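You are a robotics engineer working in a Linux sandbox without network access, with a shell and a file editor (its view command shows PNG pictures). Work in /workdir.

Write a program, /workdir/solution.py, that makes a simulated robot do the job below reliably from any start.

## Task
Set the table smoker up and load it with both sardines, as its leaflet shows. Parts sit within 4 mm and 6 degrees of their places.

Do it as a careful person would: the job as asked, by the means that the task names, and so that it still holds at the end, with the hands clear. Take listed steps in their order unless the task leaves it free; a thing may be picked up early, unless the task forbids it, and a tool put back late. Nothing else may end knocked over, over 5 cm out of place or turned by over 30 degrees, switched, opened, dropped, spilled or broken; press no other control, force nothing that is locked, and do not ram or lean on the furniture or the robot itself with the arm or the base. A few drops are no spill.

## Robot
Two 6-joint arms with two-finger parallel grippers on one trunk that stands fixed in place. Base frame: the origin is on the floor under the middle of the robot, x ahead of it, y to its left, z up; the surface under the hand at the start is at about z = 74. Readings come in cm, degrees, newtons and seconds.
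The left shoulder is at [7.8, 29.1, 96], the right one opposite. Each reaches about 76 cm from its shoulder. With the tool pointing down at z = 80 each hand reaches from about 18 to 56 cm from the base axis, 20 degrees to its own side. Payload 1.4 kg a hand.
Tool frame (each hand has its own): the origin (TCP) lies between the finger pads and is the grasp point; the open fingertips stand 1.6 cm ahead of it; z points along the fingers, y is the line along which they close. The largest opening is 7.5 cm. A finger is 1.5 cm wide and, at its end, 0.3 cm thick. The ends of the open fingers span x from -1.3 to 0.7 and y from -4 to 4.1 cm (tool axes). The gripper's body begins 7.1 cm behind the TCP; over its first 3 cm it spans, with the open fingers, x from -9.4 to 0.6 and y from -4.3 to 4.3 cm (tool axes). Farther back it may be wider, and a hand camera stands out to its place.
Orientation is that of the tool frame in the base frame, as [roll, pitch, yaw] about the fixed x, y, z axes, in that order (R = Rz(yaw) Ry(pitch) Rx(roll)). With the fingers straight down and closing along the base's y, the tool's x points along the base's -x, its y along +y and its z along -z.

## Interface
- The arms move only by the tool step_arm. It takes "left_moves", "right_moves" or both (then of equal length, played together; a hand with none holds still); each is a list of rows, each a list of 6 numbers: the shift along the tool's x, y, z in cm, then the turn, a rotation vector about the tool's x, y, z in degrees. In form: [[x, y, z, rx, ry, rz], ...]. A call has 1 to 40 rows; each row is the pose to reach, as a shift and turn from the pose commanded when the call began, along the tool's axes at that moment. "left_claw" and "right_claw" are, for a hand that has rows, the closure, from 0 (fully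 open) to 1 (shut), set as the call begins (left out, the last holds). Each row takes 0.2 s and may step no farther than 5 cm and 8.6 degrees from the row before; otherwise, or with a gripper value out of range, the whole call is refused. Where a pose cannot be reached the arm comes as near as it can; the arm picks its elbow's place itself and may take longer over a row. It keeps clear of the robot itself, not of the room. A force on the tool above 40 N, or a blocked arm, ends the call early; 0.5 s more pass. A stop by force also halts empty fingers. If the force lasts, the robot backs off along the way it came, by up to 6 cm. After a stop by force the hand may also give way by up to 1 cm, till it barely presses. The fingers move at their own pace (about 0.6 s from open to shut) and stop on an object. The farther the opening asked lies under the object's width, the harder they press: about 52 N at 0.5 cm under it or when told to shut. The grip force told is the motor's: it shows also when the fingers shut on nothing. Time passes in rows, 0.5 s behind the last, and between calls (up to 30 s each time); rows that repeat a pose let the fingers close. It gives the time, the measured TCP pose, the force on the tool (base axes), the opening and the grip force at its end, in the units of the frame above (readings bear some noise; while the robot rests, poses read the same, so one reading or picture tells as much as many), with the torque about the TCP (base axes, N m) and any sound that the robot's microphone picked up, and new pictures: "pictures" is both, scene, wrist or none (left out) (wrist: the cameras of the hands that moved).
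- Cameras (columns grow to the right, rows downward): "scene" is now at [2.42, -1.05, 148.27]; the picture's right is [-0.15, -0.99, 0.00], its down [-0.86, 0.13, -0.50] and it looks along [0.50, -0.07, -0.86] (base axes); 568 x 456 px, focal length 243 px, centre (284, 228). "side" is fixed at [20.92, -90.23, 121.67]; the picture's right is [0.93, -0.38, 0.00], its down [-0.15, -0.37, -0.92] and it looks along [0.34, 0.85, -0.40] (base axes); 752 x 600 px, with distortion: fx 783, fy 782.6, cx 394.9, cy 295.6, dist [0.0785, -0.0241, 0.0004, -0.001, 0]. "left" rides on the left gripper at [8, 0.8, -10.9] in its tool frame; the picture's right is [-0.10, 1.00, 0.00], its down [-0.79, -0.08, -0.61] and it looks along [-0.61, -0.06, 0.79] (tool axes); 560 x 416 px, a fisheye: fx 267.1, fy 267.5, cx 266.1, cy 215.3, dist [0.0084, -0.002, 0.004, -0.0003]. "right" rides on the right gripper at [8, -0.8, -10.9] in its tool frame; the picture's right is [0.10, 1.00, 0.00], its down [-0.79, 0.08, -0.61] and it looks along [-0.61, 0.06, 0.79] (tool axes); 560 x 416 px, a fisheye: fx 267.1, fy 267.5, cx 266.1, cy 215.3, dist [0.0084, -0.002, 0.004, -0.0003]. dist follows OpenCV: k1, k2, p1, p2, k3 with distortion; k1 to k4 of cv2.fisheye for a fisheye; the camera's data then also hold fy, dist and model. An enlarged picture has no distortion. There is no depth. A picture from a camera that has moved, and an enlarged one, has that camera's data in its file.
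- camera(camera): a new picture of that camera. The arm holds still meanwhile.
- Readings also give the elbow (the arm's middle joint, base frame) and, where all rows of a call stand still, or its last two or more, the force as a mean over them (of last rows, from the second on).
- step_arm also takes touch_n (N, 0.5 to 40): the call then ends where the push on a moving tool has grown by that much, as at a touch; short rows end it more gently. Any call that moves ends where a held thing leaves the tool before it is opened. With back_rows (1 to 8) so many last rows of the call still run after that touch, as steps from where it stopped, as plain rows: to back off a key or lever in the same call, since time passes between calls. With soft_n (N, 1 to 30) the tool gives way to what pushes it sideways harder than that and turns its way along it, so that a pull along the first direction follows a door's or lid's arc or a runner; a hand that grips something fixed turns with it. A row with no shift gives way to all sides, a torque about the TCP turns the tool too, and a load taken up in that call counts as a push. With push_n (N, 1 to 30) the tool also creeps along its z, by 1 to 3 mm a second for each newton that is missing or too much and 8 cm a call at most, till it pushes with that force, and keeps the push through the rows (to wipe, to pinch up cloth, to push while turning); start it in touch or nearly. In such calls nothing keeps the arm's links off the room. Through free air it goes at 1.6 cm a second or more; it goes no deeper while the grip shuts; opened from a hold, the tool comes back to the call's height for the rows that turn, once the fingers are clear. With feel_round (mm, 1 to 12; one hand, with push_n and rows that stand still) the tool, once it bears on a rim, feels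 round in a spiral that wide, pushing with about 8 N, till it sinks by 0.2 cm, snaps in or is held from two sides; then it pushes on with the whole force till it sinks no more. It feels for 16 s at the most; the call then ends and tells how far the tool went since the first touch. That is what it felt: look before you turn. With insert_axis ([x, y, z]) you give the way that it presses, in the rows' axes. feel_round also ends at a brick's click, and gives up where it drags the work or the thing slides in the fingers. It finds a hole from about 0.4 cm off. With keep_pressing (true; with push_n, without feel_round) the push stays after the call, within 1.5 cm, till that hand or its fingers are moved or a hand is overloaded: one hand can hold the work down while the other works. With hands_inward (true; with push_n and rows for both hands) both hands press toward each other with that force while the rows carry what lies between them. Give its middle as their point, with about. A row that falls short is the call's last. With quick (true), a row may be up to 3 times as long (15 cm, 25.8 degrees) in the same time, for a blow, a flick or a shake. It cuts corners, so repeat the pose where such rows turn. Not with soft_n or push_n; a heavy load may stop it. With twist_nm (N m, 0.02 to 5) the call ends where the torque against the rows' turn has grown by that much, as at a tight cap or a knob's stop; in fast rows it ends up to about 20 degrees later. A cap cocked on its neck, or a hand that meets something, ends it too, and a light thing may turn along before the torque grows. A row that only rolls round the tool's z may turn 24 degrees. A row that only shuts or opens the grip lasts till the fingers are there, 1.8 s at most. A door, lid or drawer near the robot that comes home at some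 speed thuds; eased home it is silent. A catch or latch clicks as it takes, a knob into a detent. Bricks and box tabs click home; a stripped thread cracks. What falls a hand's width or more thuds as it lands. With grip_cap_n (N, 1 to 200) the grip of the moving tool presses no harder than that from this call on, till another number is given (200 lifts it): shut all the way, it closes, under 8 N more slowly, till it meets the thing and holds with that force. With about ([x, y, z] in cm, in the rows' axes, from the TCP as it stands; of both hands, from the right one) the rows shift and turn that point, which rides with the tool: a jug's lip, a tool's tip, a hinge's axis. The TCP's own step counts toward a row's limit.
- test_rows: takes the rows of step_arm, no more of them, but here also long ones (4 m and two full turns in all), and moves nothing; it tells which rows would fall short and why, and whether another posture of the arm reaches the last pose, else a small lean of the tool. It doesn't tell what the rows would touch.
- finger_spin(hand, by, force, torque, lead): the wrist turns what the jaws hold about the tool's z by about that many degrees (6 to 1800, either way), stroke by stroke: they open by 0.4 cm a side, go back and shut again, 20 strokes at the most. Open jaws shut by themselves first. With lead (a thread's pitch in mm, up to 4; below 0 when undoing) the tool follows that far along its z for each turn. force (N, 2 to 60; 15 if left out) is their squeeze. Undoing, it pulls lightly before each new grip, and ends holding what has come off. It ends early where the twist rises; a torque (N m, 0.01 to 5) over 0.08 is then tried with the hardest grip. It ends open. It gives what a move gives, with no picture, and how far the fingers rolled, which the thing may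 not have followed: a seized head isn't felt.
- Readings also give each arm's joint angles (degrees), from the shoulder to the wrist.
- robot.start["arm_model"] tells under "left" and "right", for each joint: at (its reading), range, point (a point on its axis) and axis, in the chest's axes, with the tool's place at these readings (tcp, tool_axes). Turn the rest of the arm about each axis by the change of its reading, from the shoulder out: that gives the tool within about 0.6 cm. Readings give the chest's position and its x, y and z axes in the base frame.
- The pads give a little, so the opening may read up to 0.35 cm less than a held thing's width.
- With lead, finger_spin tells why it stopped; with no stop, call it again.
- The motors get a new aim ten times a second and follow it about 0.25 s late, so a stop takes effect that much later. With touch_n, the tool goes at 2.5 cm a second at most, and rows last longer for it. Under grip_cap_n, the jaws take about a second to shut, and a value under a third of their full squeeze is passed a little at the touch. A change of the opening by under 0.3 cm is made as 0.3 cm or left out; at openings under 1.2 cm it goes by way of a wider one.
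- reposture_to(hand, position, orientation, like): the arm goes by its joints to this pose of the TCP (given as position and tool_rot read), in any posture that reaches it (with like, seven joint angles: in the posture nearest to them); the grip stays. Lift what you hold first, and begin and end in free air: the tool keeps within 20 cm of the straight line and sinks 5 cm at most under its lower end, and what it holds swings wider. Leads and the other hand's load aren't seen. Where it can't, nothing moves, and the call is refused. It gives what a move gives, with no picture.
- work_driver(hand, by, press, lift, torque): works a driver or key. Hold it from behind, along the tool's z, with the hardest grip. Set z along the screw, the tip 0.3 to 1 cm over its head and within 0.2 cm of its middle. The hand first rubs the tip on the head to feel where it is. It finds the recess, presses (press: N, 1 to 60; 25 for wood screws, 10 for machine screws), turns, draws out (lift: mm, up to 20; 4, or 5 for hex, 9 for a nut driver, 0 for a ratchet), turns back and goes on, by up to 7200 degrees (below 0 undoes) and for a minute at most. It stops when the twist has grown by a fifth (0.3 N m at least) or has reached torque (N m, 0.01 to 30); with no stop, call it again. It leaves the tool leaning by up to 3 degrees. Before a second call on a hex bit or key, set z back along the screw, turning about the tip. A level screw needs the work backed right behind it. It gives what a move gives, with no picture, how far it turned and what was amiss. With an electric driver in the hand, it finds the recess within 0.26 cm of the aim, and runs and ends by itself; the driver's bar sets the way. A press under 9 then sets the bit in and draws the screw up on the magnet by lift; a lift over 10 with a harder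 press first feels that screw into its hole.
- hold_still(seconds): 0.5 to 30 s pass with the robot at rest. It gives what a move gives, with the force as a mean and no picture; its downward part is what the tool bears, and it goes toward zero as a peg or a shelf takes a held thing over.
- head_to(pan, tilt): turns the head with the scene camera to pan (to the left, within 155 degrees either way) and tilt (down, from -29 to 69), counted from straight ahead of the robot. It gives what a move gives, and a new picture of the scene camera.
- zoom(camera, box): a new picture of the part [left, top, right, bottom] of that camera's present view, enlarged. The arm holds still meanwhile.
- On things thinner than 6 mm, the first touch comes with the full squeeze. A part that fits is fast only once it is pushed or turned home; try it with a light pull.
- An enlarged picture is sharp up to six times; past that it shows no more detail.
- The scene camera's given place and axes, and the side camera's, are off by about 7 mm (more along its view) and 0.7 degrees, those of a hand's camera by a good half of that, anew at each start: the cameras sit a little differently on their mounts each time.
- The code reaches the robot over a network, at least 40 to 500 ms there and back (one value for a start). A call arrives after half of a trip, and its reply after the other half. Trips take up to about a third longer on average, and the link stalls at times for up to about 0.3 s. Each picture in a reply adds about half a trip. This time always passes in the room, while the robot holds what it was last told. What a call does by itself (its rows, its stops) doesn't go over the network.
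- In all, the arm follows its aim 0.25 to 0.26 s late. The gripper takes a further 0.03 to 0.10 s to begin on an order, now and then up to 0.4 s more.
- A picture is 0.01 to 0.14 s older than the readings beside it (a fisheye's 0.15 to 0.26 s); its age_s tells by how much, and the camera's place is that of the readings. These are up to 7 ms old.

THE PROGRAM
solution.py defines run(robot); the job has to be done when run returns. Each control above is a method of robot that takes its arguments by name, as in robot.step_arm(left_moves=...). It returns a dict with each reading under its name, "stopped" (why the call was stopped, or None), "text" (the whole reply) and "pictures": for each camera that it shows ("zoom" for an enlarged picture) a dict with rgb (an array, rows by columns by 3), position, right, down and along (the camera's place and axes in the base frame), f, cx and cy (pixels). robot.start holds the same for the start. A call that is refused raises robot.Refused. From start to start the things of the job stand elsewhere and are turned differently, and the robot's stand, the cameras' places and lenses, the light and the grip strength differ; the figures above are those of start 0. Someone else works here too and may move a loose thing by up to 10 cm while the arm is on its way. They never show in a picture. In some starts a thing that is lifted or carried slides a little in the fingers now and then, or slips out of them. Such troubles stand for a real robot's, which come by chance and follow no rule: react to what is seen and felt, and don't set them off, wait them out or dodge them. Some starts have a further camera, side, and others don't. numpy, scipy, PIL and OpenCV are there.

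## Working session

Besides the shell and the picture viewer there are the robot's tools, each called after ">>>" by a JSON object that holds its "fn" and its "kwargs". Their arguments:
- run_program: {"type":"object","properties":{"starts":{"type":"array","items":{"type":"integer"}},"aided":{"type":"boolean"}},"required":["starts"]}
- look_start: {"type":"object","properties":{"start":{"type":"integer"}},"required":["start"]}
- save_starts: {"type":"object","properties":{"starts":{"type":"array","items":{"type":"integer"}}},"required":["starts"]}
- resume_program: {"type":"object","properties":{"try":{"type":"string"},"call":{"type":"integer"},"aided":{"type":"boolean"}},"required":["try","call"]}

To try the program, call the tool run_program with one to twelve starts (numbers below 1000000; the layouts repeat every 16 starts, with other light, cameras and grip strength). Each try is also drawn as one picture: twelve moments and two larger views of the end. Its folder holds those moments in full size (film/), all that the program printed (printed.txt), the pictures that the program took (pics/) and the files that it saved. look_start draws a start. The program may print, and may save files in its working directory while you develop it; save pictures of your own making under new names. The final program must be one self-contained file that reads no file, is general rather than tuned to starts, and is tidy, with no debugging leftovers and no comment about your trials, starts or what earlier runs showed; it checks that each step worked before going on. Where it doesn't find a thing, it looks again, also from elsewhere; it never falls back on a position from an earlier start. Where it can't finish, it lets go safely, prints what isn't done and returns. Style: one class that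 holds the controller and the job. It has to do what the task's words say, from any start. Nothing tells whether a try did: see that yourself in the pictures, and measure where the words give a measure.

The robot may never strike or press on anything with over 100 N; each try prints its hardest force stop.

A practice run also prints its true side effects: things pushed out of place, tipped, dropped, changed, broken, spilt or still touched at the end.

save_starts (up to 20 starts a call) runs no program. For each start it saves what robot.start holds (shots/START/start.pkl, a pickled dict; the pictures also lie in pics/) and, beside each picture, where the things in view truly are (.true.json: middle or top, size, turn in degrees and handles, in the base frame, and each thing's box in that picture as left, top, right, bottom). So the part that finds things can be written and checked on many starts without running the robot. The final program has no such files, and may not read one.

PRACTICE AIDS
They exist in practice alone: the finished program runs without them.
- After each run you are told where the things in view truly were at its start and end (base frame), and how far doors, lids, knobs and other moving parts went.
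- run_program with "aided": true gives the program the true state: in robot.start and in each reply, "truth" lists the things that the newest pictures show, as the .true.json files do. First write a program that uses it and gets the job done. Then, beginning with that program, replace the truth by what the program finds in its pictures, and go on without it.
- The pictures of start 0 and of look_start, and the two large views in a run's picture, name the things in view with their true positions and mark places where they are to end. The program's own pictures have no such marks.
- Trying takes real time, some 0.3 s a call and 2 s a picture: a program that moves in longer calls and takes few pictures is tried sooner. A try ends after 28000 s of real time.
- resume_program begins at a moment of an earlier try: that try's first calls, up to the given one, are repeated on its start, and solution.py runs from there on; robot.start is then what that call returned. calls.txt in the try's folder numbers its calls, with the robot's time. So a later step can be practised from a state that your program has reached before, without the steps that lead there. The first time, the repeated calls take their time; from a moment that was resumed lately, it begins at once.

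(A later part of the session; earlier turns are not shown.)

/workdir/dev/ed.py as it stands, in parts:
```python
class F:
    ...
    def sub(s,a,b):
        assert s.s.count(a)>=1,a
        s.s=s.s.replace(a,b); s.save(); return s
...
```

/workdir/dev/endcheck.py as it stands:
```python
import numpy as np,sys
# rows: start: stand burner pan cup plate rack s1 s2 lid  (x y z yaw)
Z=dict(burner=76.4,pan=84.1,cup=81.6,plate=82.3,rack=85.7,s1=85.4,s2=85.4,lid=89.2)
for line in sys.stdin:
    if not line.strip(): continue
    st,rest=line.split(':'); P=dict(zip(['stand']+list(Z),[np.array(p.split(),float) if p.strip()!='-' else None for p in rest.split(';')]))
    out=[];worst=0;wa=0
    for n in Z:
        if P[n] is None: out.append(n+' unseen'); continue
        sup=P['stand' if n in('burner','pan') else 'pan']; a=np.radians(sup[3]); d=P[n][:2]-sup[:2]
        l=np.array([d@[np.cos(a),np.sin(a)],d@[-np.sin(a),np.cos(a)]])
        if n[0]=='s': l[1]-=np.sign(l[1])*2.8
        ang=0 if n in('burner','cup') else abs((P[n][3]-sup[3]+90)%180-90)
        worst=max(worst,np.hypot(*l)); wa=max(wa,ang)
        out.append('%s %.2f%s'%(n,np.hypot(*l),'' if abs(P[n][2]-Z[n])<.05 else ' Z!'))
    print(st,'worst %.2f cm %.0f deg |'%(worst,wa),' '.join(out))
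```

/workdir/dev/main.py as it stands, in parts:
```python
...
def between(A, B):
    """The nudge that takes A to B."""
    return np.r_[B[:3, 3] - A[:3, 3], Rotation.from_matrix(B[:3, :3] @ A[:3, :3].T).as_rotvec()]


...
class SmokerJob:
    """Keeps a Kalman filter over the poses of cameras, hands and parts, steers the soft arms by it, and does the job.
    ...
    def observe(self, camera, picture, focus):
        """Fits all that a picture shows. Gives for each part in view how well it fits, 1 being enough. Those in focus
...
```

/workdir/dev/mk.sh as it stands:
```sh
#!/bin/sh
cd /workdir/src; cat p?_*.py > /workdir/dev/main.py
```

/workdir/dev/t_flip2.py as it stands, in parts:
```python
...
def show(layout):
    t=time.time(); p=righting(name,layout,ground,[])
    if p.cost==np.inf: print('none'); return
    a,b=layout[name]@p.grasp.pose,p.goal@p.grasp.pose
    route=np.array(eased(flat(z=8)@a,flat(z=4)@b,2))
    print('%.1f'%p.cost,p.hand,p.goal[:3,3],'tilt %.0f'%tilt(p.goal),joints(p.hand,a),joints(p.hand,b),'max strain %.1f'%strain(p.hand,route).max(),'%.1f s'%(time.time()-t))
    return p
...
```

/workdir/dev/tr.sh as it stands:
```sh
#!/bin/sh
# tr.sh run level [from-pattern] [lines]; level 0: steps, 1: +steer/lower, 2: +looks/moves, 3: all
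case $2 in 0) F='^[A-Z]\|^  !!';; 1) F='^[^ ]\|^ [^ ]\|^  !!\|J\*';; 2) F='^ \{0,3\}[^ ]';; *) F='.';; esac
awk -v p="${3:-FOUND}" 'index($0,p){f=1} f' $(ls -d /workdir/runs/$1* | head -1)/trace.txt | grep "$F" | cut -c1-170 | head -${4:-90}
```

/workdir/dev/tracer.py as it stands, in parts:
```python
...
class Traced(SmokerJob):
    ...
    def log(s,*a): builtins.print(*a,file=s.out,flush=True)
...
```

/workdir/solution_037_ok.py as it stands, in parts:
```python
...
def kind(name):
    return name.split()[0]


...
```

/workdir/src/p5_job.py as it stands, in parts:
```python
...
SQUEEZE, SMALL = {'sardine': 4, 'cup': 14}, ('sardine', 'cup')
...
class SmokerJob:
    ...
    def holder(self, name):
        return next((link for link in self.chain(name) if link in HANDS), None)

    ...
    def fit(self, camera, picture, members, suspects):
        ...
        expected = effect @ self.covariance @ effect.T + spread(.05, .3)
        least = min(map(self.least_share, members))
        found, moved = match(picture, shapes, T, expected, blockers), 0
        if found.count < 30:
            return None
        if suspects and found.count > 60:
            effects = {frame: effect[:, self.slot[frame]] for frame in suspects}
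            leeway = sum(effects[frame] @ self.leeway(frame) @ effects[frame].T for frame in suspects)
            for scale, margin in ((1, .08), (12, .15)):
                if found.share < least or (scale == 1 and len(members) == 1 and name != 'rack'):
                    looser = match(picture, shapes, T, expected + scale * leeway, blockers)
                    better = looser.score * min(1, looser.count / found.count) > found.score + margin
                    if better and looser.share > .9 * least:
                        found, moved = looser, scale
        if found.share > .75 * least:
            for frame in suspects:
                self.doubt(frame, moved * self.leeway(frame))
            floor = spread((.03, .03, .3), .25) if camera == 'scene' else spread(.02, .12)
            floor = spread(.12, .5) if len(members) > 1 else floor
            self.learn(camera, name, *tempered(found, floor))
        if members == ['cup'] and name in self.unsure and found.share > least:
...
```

```bash
cd /workdir; python3 dev/endcheck.py <<'E' | cut -c1-28
105: 53.1 -4.9 77.7 54;53.1 -5.0 76.4 0;53.2 -4.9 84.1 -126;53.2 -4.9 81.6 0;53.2 -4.8 82.3 54;53.1 -4.9 85.7 54;51.0 -3.2 85.4 -126;55.5 -6.5 85.4 -126;53.2 -5.0 89.2 54
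109: 48.0 -4.5 77.7 -114;48.0 -4.7 76.4 0;48.0 -4.5 84.1 -114;48.0 -4.5 81.6 0;48.0 -4.6 82.3 -114;48.0 -4.5 85.7 -114;50.8 -5.6 85.4 -114;45.6 -3.4 85.4 -115;47.9 -4.6 89.2 -114
110: 49.7 -6.0 77.7 -98;49.7 -6.0 76.4 0;49.7 -6.0 84.1 -99;49.7 -6.1 81.6 0;49.6 -6.0 82.3 -98;49.8 -5.9 85.7 81;52.5 -6.4 85.4 -98;47.0 -5.6 85.4 -99;49.8 -6.0 89.2 -99
111: 45.0 -5.3 77.7 -104;44.9 -5.4 76.4 0;45.0 -5.3 84.1 -104;45.1 -5.2 81.6 0;45.0 -5.1 82.3 -104;44.9 -5.3 85.7 76;42.4 -4.4 85.4 -105;47.6 -6.0 85.4 -104;44.9 -5.4 89.2 -104
112: 53.1 -17.8 77.7 30;53.0 -17.9 76.4 0;53.0 -17.7 84.1 -150;53.1 -17.7 81.6 0;53.1 -17.8 82.3 -150;53.0 -17.8 85.7 -150;54.4 -20.1 85.4 -153;51.7 -15.4 85.4 -151;53.2 -17.8 89.2 -150
113: 46.0 3.2 77.7 -83;46.1 3.2 76.4 0;46.1 3.1 84.1 -83;46.1 3.0 81.6 0;46.2 3.1 82.3 96;46.1 3.1 85.7 -83;48.9 3.5 85.4 -83;43.3 2.8 85.4 -83;46.1 3.0 89.2 -83
114: 44.8 -5.1 77.7 72;44.7 -5.2 76.4 0;44.9 -5.2 84.1 72;44.9 -5.2 81.6 0;44.8 -5.2 82.3 -108;44.9 -5.2 85.7 -108;47.6 -6.1 85.4 -108;42.3 -4.3 85.4 -107;45.0 -5.2 89.2 -108
115: 47.2 4.9 77.7 -94;47.2 4.8 76.4 0;47.2 5.0 84.1 86;47.3 4.9 81.6 0;47.3 4.9 82.3 86;47.2 4.8 85.7 -95;50.0 4.9 85.4 -92;44.6 5.1 85.4 -94;47.3 4.8 89.2 86
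116: 47.5 -9.4 77.7 -106;47.4 -9.5 76.4 0;47.5 -9.4 84.1 -106;47.5 -9.4 81.6 0;47.5 -9.5 82.3 -106;47.4 -9.4 85.7 -106;50.1 -10.1 85.4 -106;44.8 -8.7 85.4 -106;47.5 -9.4 89.2 -106
117: 43.2 -7.1 77.7 -141;43.3 -7.0 76.4 0;43.1 -7.0 84.1 -141;43.2 -7.1 81.6 0;43.0 -7.1 82.3 39;43.3 -7.1 85.7 -141;44.9 -9.2 85.4 -141;41.4 -5.1 85.4 -142;43.1 -7.1 89.2 -141
118: 48.8 -4.6 77.7 -111;48.9 -4.6 76.4 0;48.7 -4.7 84.1 -111;48.8 -4.7 81.6 0;48.6 -4.6 82.3 69;48.9 -4.7 85.7 69;46.1 -3.9 85.4 -111;51.4 -5.5 85.4 -112;48.6 -4.7 89.2 69
119: 55.4 -23.8 77.7 180;55.3 -23.7 76.4 0;55.4 -23.7 84.1 180;55.4 -23.7 81.6 0;55.5 -23.6 82.3 0;55.4 -23.9 85.7 180;55.5 -21.0 85.4 179;55.4 -26.6 85.4 179;55.4 -23.8 89.2 180
E
sh dev/tr.sh 038_start109 1 "plate" 45 | cut -c1-190
```

```text
105 worst 0.10 cm 0 deg | bu
109 worst 0.25 cm 1 deg | bu
110 worst 0.14 cm 1 deg | bu
111 worst 0.25 cm 1 deg | bu
112 worst 0.22 cm 3 deg | bu
113 worst 0.14 cm 1 deg | bu
114 worst 0.14 cm 1 deg | bu
115 worst 0.22 cm 2 deg | bu
116 worst 0.14 cm 0 deg | bu
117 worst 0.28 cm 1 deg | bu
118 worst 0.22 cm 1 deg | bu
119 worst 0.20 cm 1 deg | bu
PICK plate right lean 35 [0.0 0.6 4.3] side -161 t=418
 steer right 2 [.14 -.15] side 0.21 z[-.30 -.27]
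 lower right 0.1 3 [-.15 .05] side 0.16 z[-.01 .02] F [-2 0 2]
SEAT plate far [48.2 -3.6 80.6] strain 0.0
TROUBLE the plate is not in the hand as it was
PUT plate [62.0 -28.0 74.0] 100
DROP plate from 90.5 [41.8 -33.8 75.7]
TROUBLE the right hand was stopped: stopped in row 15 (right hand): the held thing left the tool; 
 relax right
FOUND pla[44 -36]88 missing 
PICK plate right lean 25 [-0.4 0.0 4.3] side -92 t=486
 steer right 1 [.06 -.14] side 0.16 z[-.01 -.00]
 lower right 0.1 2 [-.07 .01] side 0.08 z[.05 .07] F [-0 0 3]
SEAT plate far [48.2 -3.6 80.6] strain 0.0
   #122 r pla*85 panJ*74 handJ* [.01 -.01 .00][-0.3 0.0 0.1] 
   #127 s pan*86 sta*81 plaJ*81 handJ* [-.06 .11 .21][-1.3 0.1 -0.2] err[-.04 .01 .10]0.1
 steer plate 1 [-.06 -.07] side 0.11 z[-.29 -.27]
 lower plate 6.5 3 [.09 .09] side 0.16 z[-.51 -.01] F [0 1 1]
 lower plate 4.5 4 [.17 .13] side 0.22 z[-.56 .02] F [0 -0 1]
   #130 r pla*92 panJ*71 handJ* [-.00 .04 -.05][-0.1 0.0 -0.0] 
   #133 s pan*85 sta*84 plaJ*97 handJ* [-.14 .12 -.52][-0.1 1.1 -0.8] err[-.15 .39 .34]0.9
 steer plate 4 [-.19 -.09] side 0.23 z[-.48 -.27]
 lower plate 2.7 7 [.13 .04] side 0.14 z[-.35 .09] F [1 -0 1]
 lower plate 0.8 6 [.07 .05] side 0.10 z[-.14 .30] F [-4 -2 -0]
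 steer plate 0 [.04 .09] side 0.11 z[.08 .54]
 lower plate 0.1 2 [-.11 -.09] side 0.17 z[-.13 .11] F [-1 -1 2]
 steer plate 2 [.11 .07] side 0.15 z[-.23 .01]
 lower plate 0.1 1 [.02 .11] side 0.11 z[-.25 .04] F [-3 -3 0]
 relax right
SEATED plate [.13 .01 .06 .09] true [-0.0 -0.0 0.1 -1.0 0.0] err[-.10 .06 -.06 1.09]
PICK rack right lean 25 [-0.2 0.0 2.7] side -84 t=636
 steer right 0 [.05 -.01] side 0.06 z[.17 .20]
 lower right 0.1 6 [.07 -.02] side 0.09 z[-.08 -.02] F [-2 0 2]
SEAT rack far [48.2 -3.7 84.2] strain 0.0
   #162 r rac*64 panJ*94 handJ* [.01 .01 -.02][0.1 -0.0 0.0] 
 steer rack 3 [.04 .11] side 0.14 z[-.13 .27]
 lower rack 2.8 5 [.03 .01] side 0.03 z[-.34 .01] F [0 0 1]
 lower rack 0.8 3 [.02 .05] side 0.06 z[-.05 .28] F [1 1 1]
 steer rack 3 [-.05 .15] side 0.19 z[-.13 .07]
 lower rack 0.1 1 [.00 .01] side 0.02 z[-.28 .06] F [-3 -3 0]
 relax right
SEATED rack [.13 .04 .07 .32] true [0.1 0.0 0.0 -1.0 0.0] err[-.01 .06 .04 .68]
PICK sardine 1 right lean 25 [-0.9 0.0 1.9] side -89 t=729
 steer right 1 [.25 -.07] side 0.26 z[-.23 -.20]
 lower right 0.1 4 [.08 .04] side 0.10 z[.01 .04] F [-0 -1 2]
```

```bash
cd /workdir; grep -n -B12 -A6 "arm was blocked" runs/038_start105/trace.txt | cut -c1-220 | head -40; echo ----; sh dev/tr.sh 038_start112 0 "SEATED rack" 24 | cut -c1-170; echo; sh dev/tr.sh 038_start105 0 "SEATED rack" 20 | cut -c1-170
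```

```text
89-  grip left 0.0 -> 6.17 49.9
90-  move l 9 dq [-0.0 -1.0 -0.4 1.4 0.0 -0.0] qerr [0.1 0.7 0.3 -1.3 0.3 -0.1] err [.15 .08 -.63] F [-2 4 -10]
91-   #34 l staJ*79 [.02 .03 .02][-0.1 -0.2 -0.0] 
92-  move l 14 dq [-0.9 -6.3 11.3 -9.5 -8.5 12.2] qerr [0.9 1.6 -0.6 -1.4 3.5 -2.8] err [1.20 1.26 -.73] F [7 -3 -10]
93-   #35 l sta*74 [.00 .01 .01][0.4 0.6 -0.1] 
94-   #36 s sta*78 [-.05 .36 -.04][-0.9 -0.1 -0.9] 
95-  move l 18 dq [-1.1 -2.3 2.9 -4.2 -13.2 15.3] qerr [1.1 0.7 0.3 -0.1 1.6 -0.1] err [.58 1.57 -.81] F [7 -1 -11]
96-   #37 l staJ*80 [-.00 -.12 .02][-0.1 2.0 -1.0] 
97-   #38 s sta*77 [.09 .35 -.05][0.2 0.6 -0.6] 
98-  move l 15 dq [-1.6 -1.7 1.3 -0.9 -11.1 11.2] qerr [0.7 0.8 -0.0 0.9 2.4 0.6] err [.39 1.50 -1.00] F [4 2 -10]
99-   #39 l staJ*66 [.10 .12 .48][-0.5 9.7 -3.3] 
100-   #40 s sta*80 [.16 .27 -.14][0.1 0.4 -0.7] 
101:TROUBLE the left hand was stopped: stopped in row 18 (left hand): the arm was blocked; the command
102- relax left
103-  grip left 7.5 -> 7.47 0.1
104-  move l 12 dq [0.0 -5.4 -3.2 8.6 -0.0 -0.0] qerr [0.0 -0.3 -0.2 -0.1 0.0 0.1] err [.21 -.10 .44] F [-0 -0 -3]
105-   #41 l sta*82 [.16 -.14 -.00][-1.1 3.7 1.5] 
106-  move l 32 dq [50.0 -50.3 35.7 50.8 10.3 1.2] qerr [-0.0 0.7 0.3 -0.2 -0.4 0.7] err [-.04 -.09 -.41] F [-4 -1 -2]
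107-   #42 s   
----
UNSEATED rack [.26 .03 .09 .20] true [-0.2 0.0 0.0 0.0 0.0] err[-.02 -.11 .03 -.20]
PICK rack right lean 20 [0.1 0.0 2.7] side -150 t=757
SEAT rack NEAR [53.4 -18.1 84.2] strain 0.0
SEATED rack [.10 .03 .10 .30] true [0.0 0.0 0.0 0.0 0.0] err[-.00 -.11 .03 -.30]
PICK sardine 1 right lean 25 [-0.9 0.0 1.9] side -86 t=825
DROP sardine 1 from 78.5 [35.2 -3.0 73.5]
TROUBLE the right hand was stopped: stopped in row 10 (right hand): the held thing left the tool; 
PICK sardine 1 right lean 25 [-0.9 0.0 1.9] side -87 t=872
SEAT sardine 1 far [54.9 -20.5 84.6] strain 0.0
SEATED sardine 1 [.18 .01 .03 2.47] true [-0.1 2.7 0.0 -3.0 0.0] err[.10 -.05 .02 .53]
PICK sardine 2 right lean 20 [-1.0 0.0 1.9] side -86 t=964
SEAT sardine 2 far [52.0 -15.6 84.6] strain 0.0
SEATED sardine 2 [.08 .01 .17 .33] true [-0.0 -2.6 0.0 -1.0 0.0] err[-.01 -.11 -.00 .67]
PICK lid right lean 30 [-0.2 0.1 3.4] side -126 t=1057
SEAT lid far [53.4 -18.0 87.3] strain 0.0
SEATED lid [.17 .01 .15 .08] true [-0.1 0.2 0.1 0.0 0.0] err[-.06 -.17 -.04 -.08]
TROUBLE The smoker is set up and loaded.
END

SEATED rack [.13 .04 .13 .03] true [-0.1 0.0 0.0 0.0 0.0] err[.06 .08 .04 .03]
PICK sardine 1 left lean 15 [-1.3 0.0 1.9] side 95 t=656
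PUT sardine 1 [36.0 -12.0 74.0] -80
PICK sardine 1 right lean 30 [0.2 0.0 1.9] side -80 t=728
SEAT sardine 1 far [55.1 -6.8 84.6] strain 0.0
SEATED sardine 1 [.10 .02 .04 .20] true [0.1 -2.9 0.0 0.0 0.0] err[-.03 .01 .03 -.20]
PICK sardine 2 right lean 25 [-0.9 0.0 1.9] side -84 t=823
SEAT sardine 2 far [50.6 -3.4 84.6] strain 0.1
UNSEATED sardine 2 [.27 .05 .24 .19] true [0.1 2.7 0.0 0.0 0.0] err[.07 -.04 .04 -.19]
PICK sardine 2 right lean 25 [0.1 0.0 1.9] side -126 t=943
SEAT sardine 2 NEAR [50.6 -3.4 84.6] strain 0.0
SEATED sardine 2 [.10 .03 .07 .37] true [0.1 2.8 0.0 0.0 0.0] err[-.05 -.05 .02 .37]
PICK lid left lean 40 [-0.1 -0.3 3.4] side -99 t=995
SEAT lid far [52.9 -5.1 87.3] strain 0.1
SEATED lid [.12 .01 .36 .04] true [-0.1 -0.1 0.1 0.0 0.0] err[.03 -.05 -.03 -.04]
TROUBLE The smoker is set up and loaded.
END
```

```bash
cd /workdir; grep -n -B14 -A10 "TROUBLE the plate is not" runs/038_start109/trace.txt | cut -c1-170; grep -l "is not in the hand as it was" runs/03[3-8]*/trace.txt | while read f; do echo $f $(grep -o "the [a-z 12]* is not in the hand" $f | cut -d' ' -f2); done
```

```text
341-     drive r 3 dq [0.0 0.8 0.0 -0.9 -0.5 0.0] qerr [0.0 0.2 -0.1 -0.0 0.1 0.1] err [-.01 .04 -.17] F [-5 1 2]
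342-      -> [.01 -.05] side 0.06 z[-.19 -.15] 
343-     drive r 3 dq [0.0 0.4 0.0 -0.3 -0.1 -0.1] qerr [-0.0 -0.3 0.1 -0.4 -0.2 -0.0] err [.20 -.09 .30] F [-1 0 3]
344-      -> [-.21 .09] side 0.24 z[.29 .33] 
345-     drive r 3 dq [0.0 0.3 0.0 0.3 0.3 0.0] qerr [-0.1 -0.0 -0.1 -0.2 0.1 -0.0] err [.14 -.06 .09] F [-2 0 2]
346-      -> [-.15 .05] side 0.16 z[.09 .12] 
347- lower right 0.1 3 [-.15 .05] side 0.16 z[-.01 .02] F [-2 0 2]
348-   #106 r pla*89 [.04 -.01 .02][-0.1 0.0 0.0] 
349-  grip right 0.0 -> 3.91 50.1
350-  move r 9 dq [0.0 -3.1 -2.4 5.5 -0.0 0.0] qerr [0.1 0.3 0.1 -0.5 0.1 0.0] err [.02 .08 -.33] F [-1 1 -5]
351-   #107 r pla*90 [.04 .02 -.00][0.5 0.1 0.2] 
352-SEAT plate far [48.2 -3.6 80.6] strain 0.0
353-  move r 39 dq [42.0 -19.1 0.0 32.2 -42.2 76.0] qerr [-0.1 -0.0 0.3 -0.1 0.0 -0.1] err [-.02 -.12 -.16] F [1 -0 2]
354-   #108 r pla*14 pan*85 [-.00 -.00 -.00][0.0 0.0 0.0] 
355:TROUBLE the plate is not in the hand as it was
356-  move r 36 dq [-57.1 -32.9 38.9 13.4 29.3 -75.3] qerr [-0.1 0.7 -0.1 1.1 -0.0 0.1] err [-.37 .09 -.13] F [-3 2 -4]
357-   #109 s   
358-   #110 s   
359-PUT plate [62.0 -28.0 74.0] 100
360-DROP plate from 90.5 [41.8 -33.8 75.7]
361-TROUBLE the right hand was stopped: stopped in row 15 (right hand): the held thing left the tool; 
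362- relax right
363-  grip right 5.0 -> 5.02 0.1
364-  move r 12 dq [-0.0 0.3 -12.9 12.6 -0.0 0.0] qerr [-0.0 0.1 0.4 -0.0 0.1 0.0] err [-.14 .01 -.28] F [-7 2 -4]
365-   #111 r pla*41 [-.04 -.52 .03][-0.2 -0.1 -0.1] 
runs/038_start109/trace.txt plate
runs/038_start119/trace.txt stand
```

```bash
cd /workdir/dev; python3 ov.py 038_start109 p109.png c2 k1 107r 108r 108 110r 2>&1 | tail -3; grep -c "" ../runs/038_start109/trace.txt; grep -h "TROUBLE" ../runs/03[3-8]*/trace.txt | sed 's/in row [0-9]*//; s/left\|right/X/g' | cut -c1-90 | sort | uniq -c | sort -rn
```

```text
846
     26 TROUBLE The smoker is set up and loaded.
      6 TROUBLE the plate is not where it was
      6 TROUBLE the X hand was stopped: stopped  (X hand): the held thing X the tool; the
      6 TROUBLE the X hand was stopped: stopped  (X hand): the held thing X the tool; 
      5 TROUBLE the fingers shut to 0.0 cm on the plate
      2 TROUBLE the lid is not where it was
      2 TROUBLE the X hand does not get where it should
      1 TROUBLE the stand is not in the hand as it was
      1 TROUBLE the plate is not in the hand as it was
      1 TROUBLE the fingers shut to 4.82 cm on the stand
      1 TROUBLE the burner is not where it was
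      1 TROUBLE the X hand was stopped: stopped  (X hand): the held thing X the tool; th
      1 TROUBLE the X hand was stopped: stopped  (X hand): the held thing X the tool; t
      1 TROUBLE the X hand was stopped: stopped  (X hand): the arm was blocked; the command
      1 TROUBLE Not done: plate, rack, sardine 1, sardine 2, lid
```

View /workdir/v/p109.png

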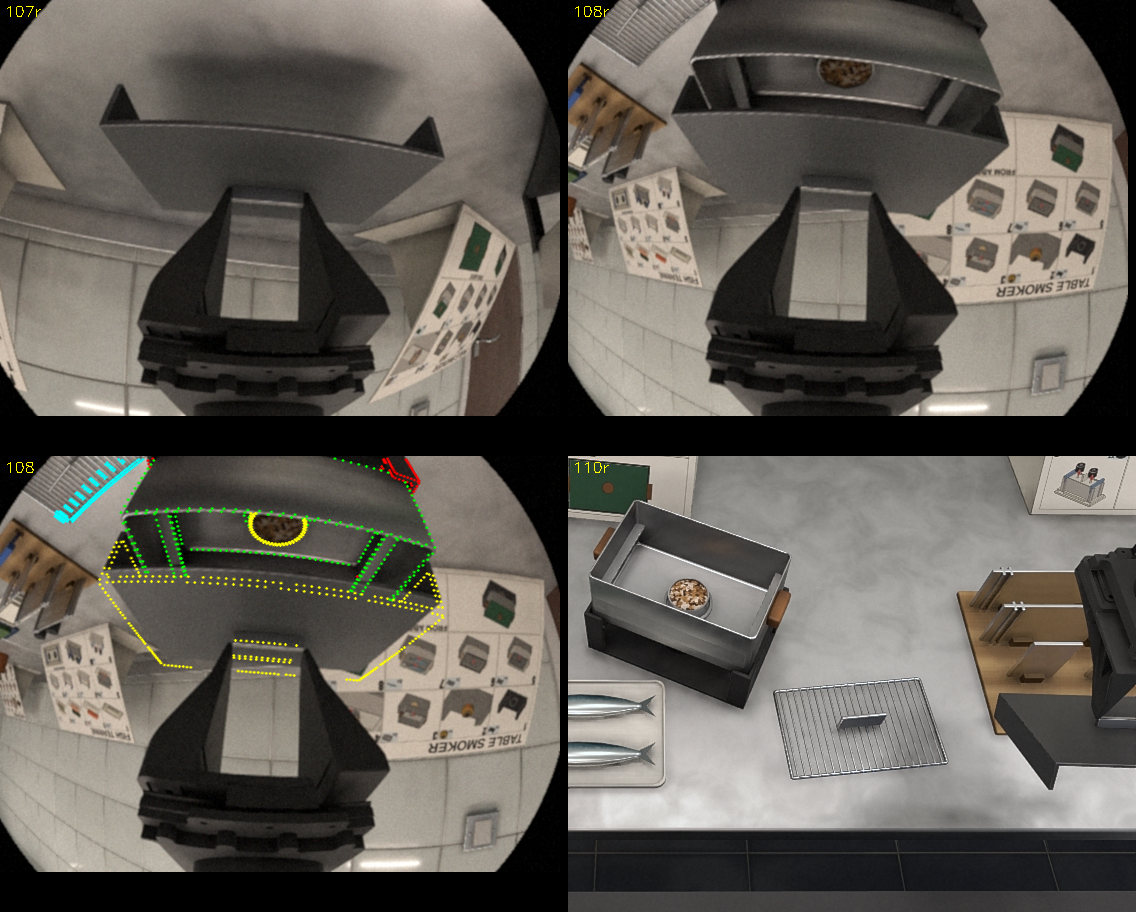

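```bash
cd /workdir/dev; cat > t_one.py <<'E'
import sys,pickle,numpy as np,cv2
import main as M
np.set_printoptions(linewidth=200,suppress=True,precision=2)
def load(run,n):
    d=pickle.load(open('/workdir/runs/%s/obs/%03d.pkl'%(run,n),'rb')); p=d['picture']; p['rgb']=cv2.imdecode(p['rgb'],1)
    j=M.SmokerJob.__new__(M.SmokerJob)
    frames=('scene','left','right','left camera','right camera')+M.PARTS
    j.slot={name: slice(6*i,6*i+6) for i,name in enumerate(frames)}
    j.unsure=set(); j.lost=set(); j.done=[]
    for k,v in pickle.loads(d['state']).items(): setattr(j,k,v)
    return j,d,p
if __name__=='__main__':
    j,d,p=load(sys.argv[1],int(sys.argv[2]))
    m=M.match
    def spy(pic,mem,T,cov,bl=()):
        r=m(pic,mem,T,cov,bl); s=M.between(T,r.pose); print(len(mem),'share %.2f score %.2f n %d'%(r.share,r.score,r.count),s[:3],np.degrees(s[3:]),'sd',np.sqrt(np.diag(cov))[:3]); return r
    M.match=spy
    print(j.observe(d['camera'],p,d['focus']))
E
OMP_NUM_THREADS=1 python3 t_one.py 038_start109 108 | head -5;  grep -n -B3 "TROUBLE the stand is not" ../runs/038_start119/trace.txt | cut -c1-150
```

```text
1 share 0.14 score 0.11 n 280 [-0.01  0.08 -0.03] [ 0.02  0.03 -0.02] sd [0.06 0.06 0.06]
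1 share 0.70 score 0.54 n 293 [ 0.04 -0.69  0.22] [-0.35 -0.11 -0.26] sd [0.09 0.32 0.37]
1 share 0.68 score 0.55 n 293 [ 0.05 -0.69  0.22] [-0.34 -0.21 -0.27] sd [0.25 1.09 1.27]
5 share 0.75 score 0.60 n 589 [-0.11  0.22  0.91] [ 0.73 -0.14 -0.28] sd [0.82 0.7  0.81]
1 share 0.85 score 0.66 n 93 [ 0.01 -0.02  0.04] [ 0.02 -0.01 -0.02] sd [0.13 0.13 0.13]
116-   #45 s sta*81 [.12 -.21 .13][0.2 -0.8 -0.0] 
117-  move r 14 dq [-0.2 0.9 -3.5 2.7 -7.4 12.8] qerr [-0.3 -0.2 1.4 1.9 1.0 -0.1] err [-1.49 -.46 -.91] F [-5 1 -11]
118-   #46 r sta*5 [.00 .00 .00][0.0 0.0 0.0] 
119:TROUBLE the stand is not in the hand as it was
```

```bash
cd /workdir/dev; cat > _e.py <<'E'
from ed import F
f=F(5)
f.sub('''            for scale, margin in ((1, .08), (12, .15)):
''','''            has_slid = self.holder(name) and kind(name) not in SMALL and found.share < .5 * least
            for scale, margin in ((1, .08), (12, .15)):
''')
f.sub('''if better and looser.share > .9 * least:''','''if better and looser.share > (.77 if has_slid else .9) * least:''')
E
cat ed.py; python3 _e.py; grep -n "RuntimeError, self.robot.Refused" -B3 -A3 ../src/p5_job.py | head -30; grep -n "except\|Refused" tracer.py
```

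```text
class F:
    def __init__(s,n): import glob; s.p=glob.glob('/workdir/src/p%d_*.py'%n)[0] if isinstance(n,int) else n; s.s=open(s.p).read()
    def sub(s,a,b):
        assert s.s.count(a)>=1,a
        s.s=s.s.replace(a,b); s.save(); return s
    def cut(s,a,b,new):
        i=s.s.index(a); j=s.s.index(b,i) if b else len(s.s); s.s=s.s[:i]+new+s.s[j:]; s.save(); return s
    def save(s): open(s.p,'w').write(s.s)
903-        for action in actions + [lambda hand=hand: self.park(hand) for hand in HANDS]:
904-            try:
905-                action()
906:            except (RuntimeError, self.robot.Refused) as trouble:
907-                print(trouble)
908-        print('Not done:', ', '.join(self.to_do()) or 'the last check')
909-
--
916-                if not self.to_do():
917-                    return print('The smoker is set up and loaded.')
918-                self.step(self.to_do()[0])
919:            except (RuntimeError, self.robot.Refused) as trouble:
920-                print(trouble)
921-                self.shunned += [(hand, self.world(hand)) for hand in HANDS] + [self.attempt] * bool(self.attempt)
922-                troubles[len(self.done)] += 1
145:    except Exception:
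```

```bash
cd /workdir/dev; sed -n 132,152p tracer.py; cat > _e.py <<'E'
from ed import F
f=F(5)
f.sub('except (RuntimeError, self.robot.Refused) as trouble:','except Exception as trouble:')
f.sub('''    A RuntimeError ends an attempt at a step; the step is then planned anew from what the cameras show."""''','''    Any error or refusal ends an attempt at a step; the step is then planned anew from what the cameras show."""''')
E
python3 _e.py; sh mk.sh; OMP_NUM_THREADS=1 python3 t_one.py 038_start109 108 | tail -1;  OMP_NUM_THREADS=1 python3 t_one.py 038_start119 46 | cut -c1-120; grep -n "limit" tracer.py
```

```text
    def find(s):
        names=[n for n in PARTS if n in s.lost]
        try: super().find()
        finally: s.log('FOUND',' '.join('%s%s%.0f'%(n[:3],f(s.world(n)[:2,3],0),heading(s.world(n))) for n in names if n not in s.lost),'missing',s.lost or '')
def run(robot):
    for h in HANDS:
        if h not in robot.start.setdefault('pictures',{}): robot.start['pictures'][h]=robot.camera(camera=h)['pictures'][h]
    j=Traced(robot)
    if os.path.exists('/workdir/dev/inject.pkl'):
        for k,v in pickle.loads(pickle.load(open('/workdir/dev/inject.pkl','rb'))['state']).items():
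            if k in('parent','local','covariance','unsure','done','lost'): setattr(j,k,v)
        j.ground=pickle.load(open('/workdir/dev/ground.pkl','rb'))
    try: j.run()
    except Exception:
        j.log(traceback.format_exc()); print(traceback.format_exc()[-400:])
    j.log('END')
    pickle.dump(j.moves,open('moves.pkl','wb')); pickle.dump((j.tape,{h:j.given[h+' camera'] for h in HANDS}),open('tape.pkl','wb'))
    print('done',len(j.done),'looks',j.n,'real %.0f'%(time.time()-j.t0),j.events)
{'plate': np.float64(0.8703071672354948), 'cup': np.float64(1.4157706093189966), 'rack': np.float64(1.0521885521885521), 'pan': np.float64(1.5717615717615716)}
1 share 0.44 score 0.30 n 130 [-0.14  0.14  0.01] [0.31 0.19 0.38] sd [0.06 0.06 0.06]
1 share 0.05 score 0.04 n 465 [-0.01  0.    0.  ] [0.05 0.   0.14] sd [0.05 0.06 0.06]
1 share 0.37 score 0.33 n 425 [ 0.03 -0.22 -0.47] [-2.24  0.7  -1.51] sd [0.07 0.32 0.32]
1 share 0.37 score 0.27 n 567 [-0.23  0.5   0.21] [-0.78  6.69 -8.51] sd [0.16 1.08 1.11]
1 share 0.00 score 0.00 n 0 [0. 0. 0.] [0. 0. 0.] sd [0.15 0.22 0.24]
{'burner': np.float64(0.608974358974359), 'stand': np.float64(0.09775171065493646)}
120:        return [] if os.path.exists('/workdir/dev/limit') and len(s.done)>=int(open('/workdir/dev/limit').read()) and not s.lost else r
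```

```bash
cd /workdir/dev; cat > _e.py <<'E'
from ed import F
f=F(5)
f.sub('''            has_slid = self.holder(name) and kind(name) not in SMALL and found.share < .5 * least
''','''            has_slid = self.holder(name) and found.share < .5 * least
            enough = min(.9 * least, .6) if has_slid else .9 * least
''')
f.sub('''looser.share > (.77 if has_slid else .9) * least:''','''looser.share > enough:''')
E
python3 _e.py; sh mk.sh; OMP_NUM_THREADS=1 python3 t_one.py 038_start109 108 | tail -1; grep -n "TROUBLE" -B2 -A2 tracer.py | cut -c1-220
```

```text
{'plate': np.float64(0.8703071672354948), 'cup': np.float64(1.4157706093189966), 'rack': np.float64(1.0521885521885521), 'pan': np.float64(1.5717615717615716)}
25-    def __init__(s,robot):
26-        s.out=open('trace.txt','w'); s.n=0; s.t0=time.time(); s.clock=0; s.moves=[]; s.events=[]; s.truth=None; s.tape=[]; s.jumps=[]; s.inobs=False; s.trims=0; s.depth=0
27:        main.print=lambda *a:(s.log('TROUBLE',' '.join(map(str,a))[:90]),s.events.append((round(s.clock),' '.join(map(str,a)).replace('hand was stopped: stopped in row','').replace('the ','')[:46])))
28-        super().__init__(robot)
29-    def log(s,*a): builtins.print(*a,file=s.out,flush=True)
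```

```bash
cd /workdir/dev; python3 - <<'E'
s=open('tracer.py').read()
s=s.replace("main.print=lambda *a:(s.log('TROUBLE'","main.print=lambda *a:(isinstance(a[0],Exception) and type(a[0]) is not RuntimeError and (s.log('ODD',traceback.format_exc()),builtins.print('ODD',repr(a[0]))),s.log('TROUBLE'")
open('tracer.py','w').write(s)
E
OMP_NUM_THREADS=1 python3 -c "import tracer"; cp main.py /tmp/main_039.py; cd ..; cat solution.py
```

```text
import sys; sys.path.insert(0,'/workdir/dev')
from tracer import run
```

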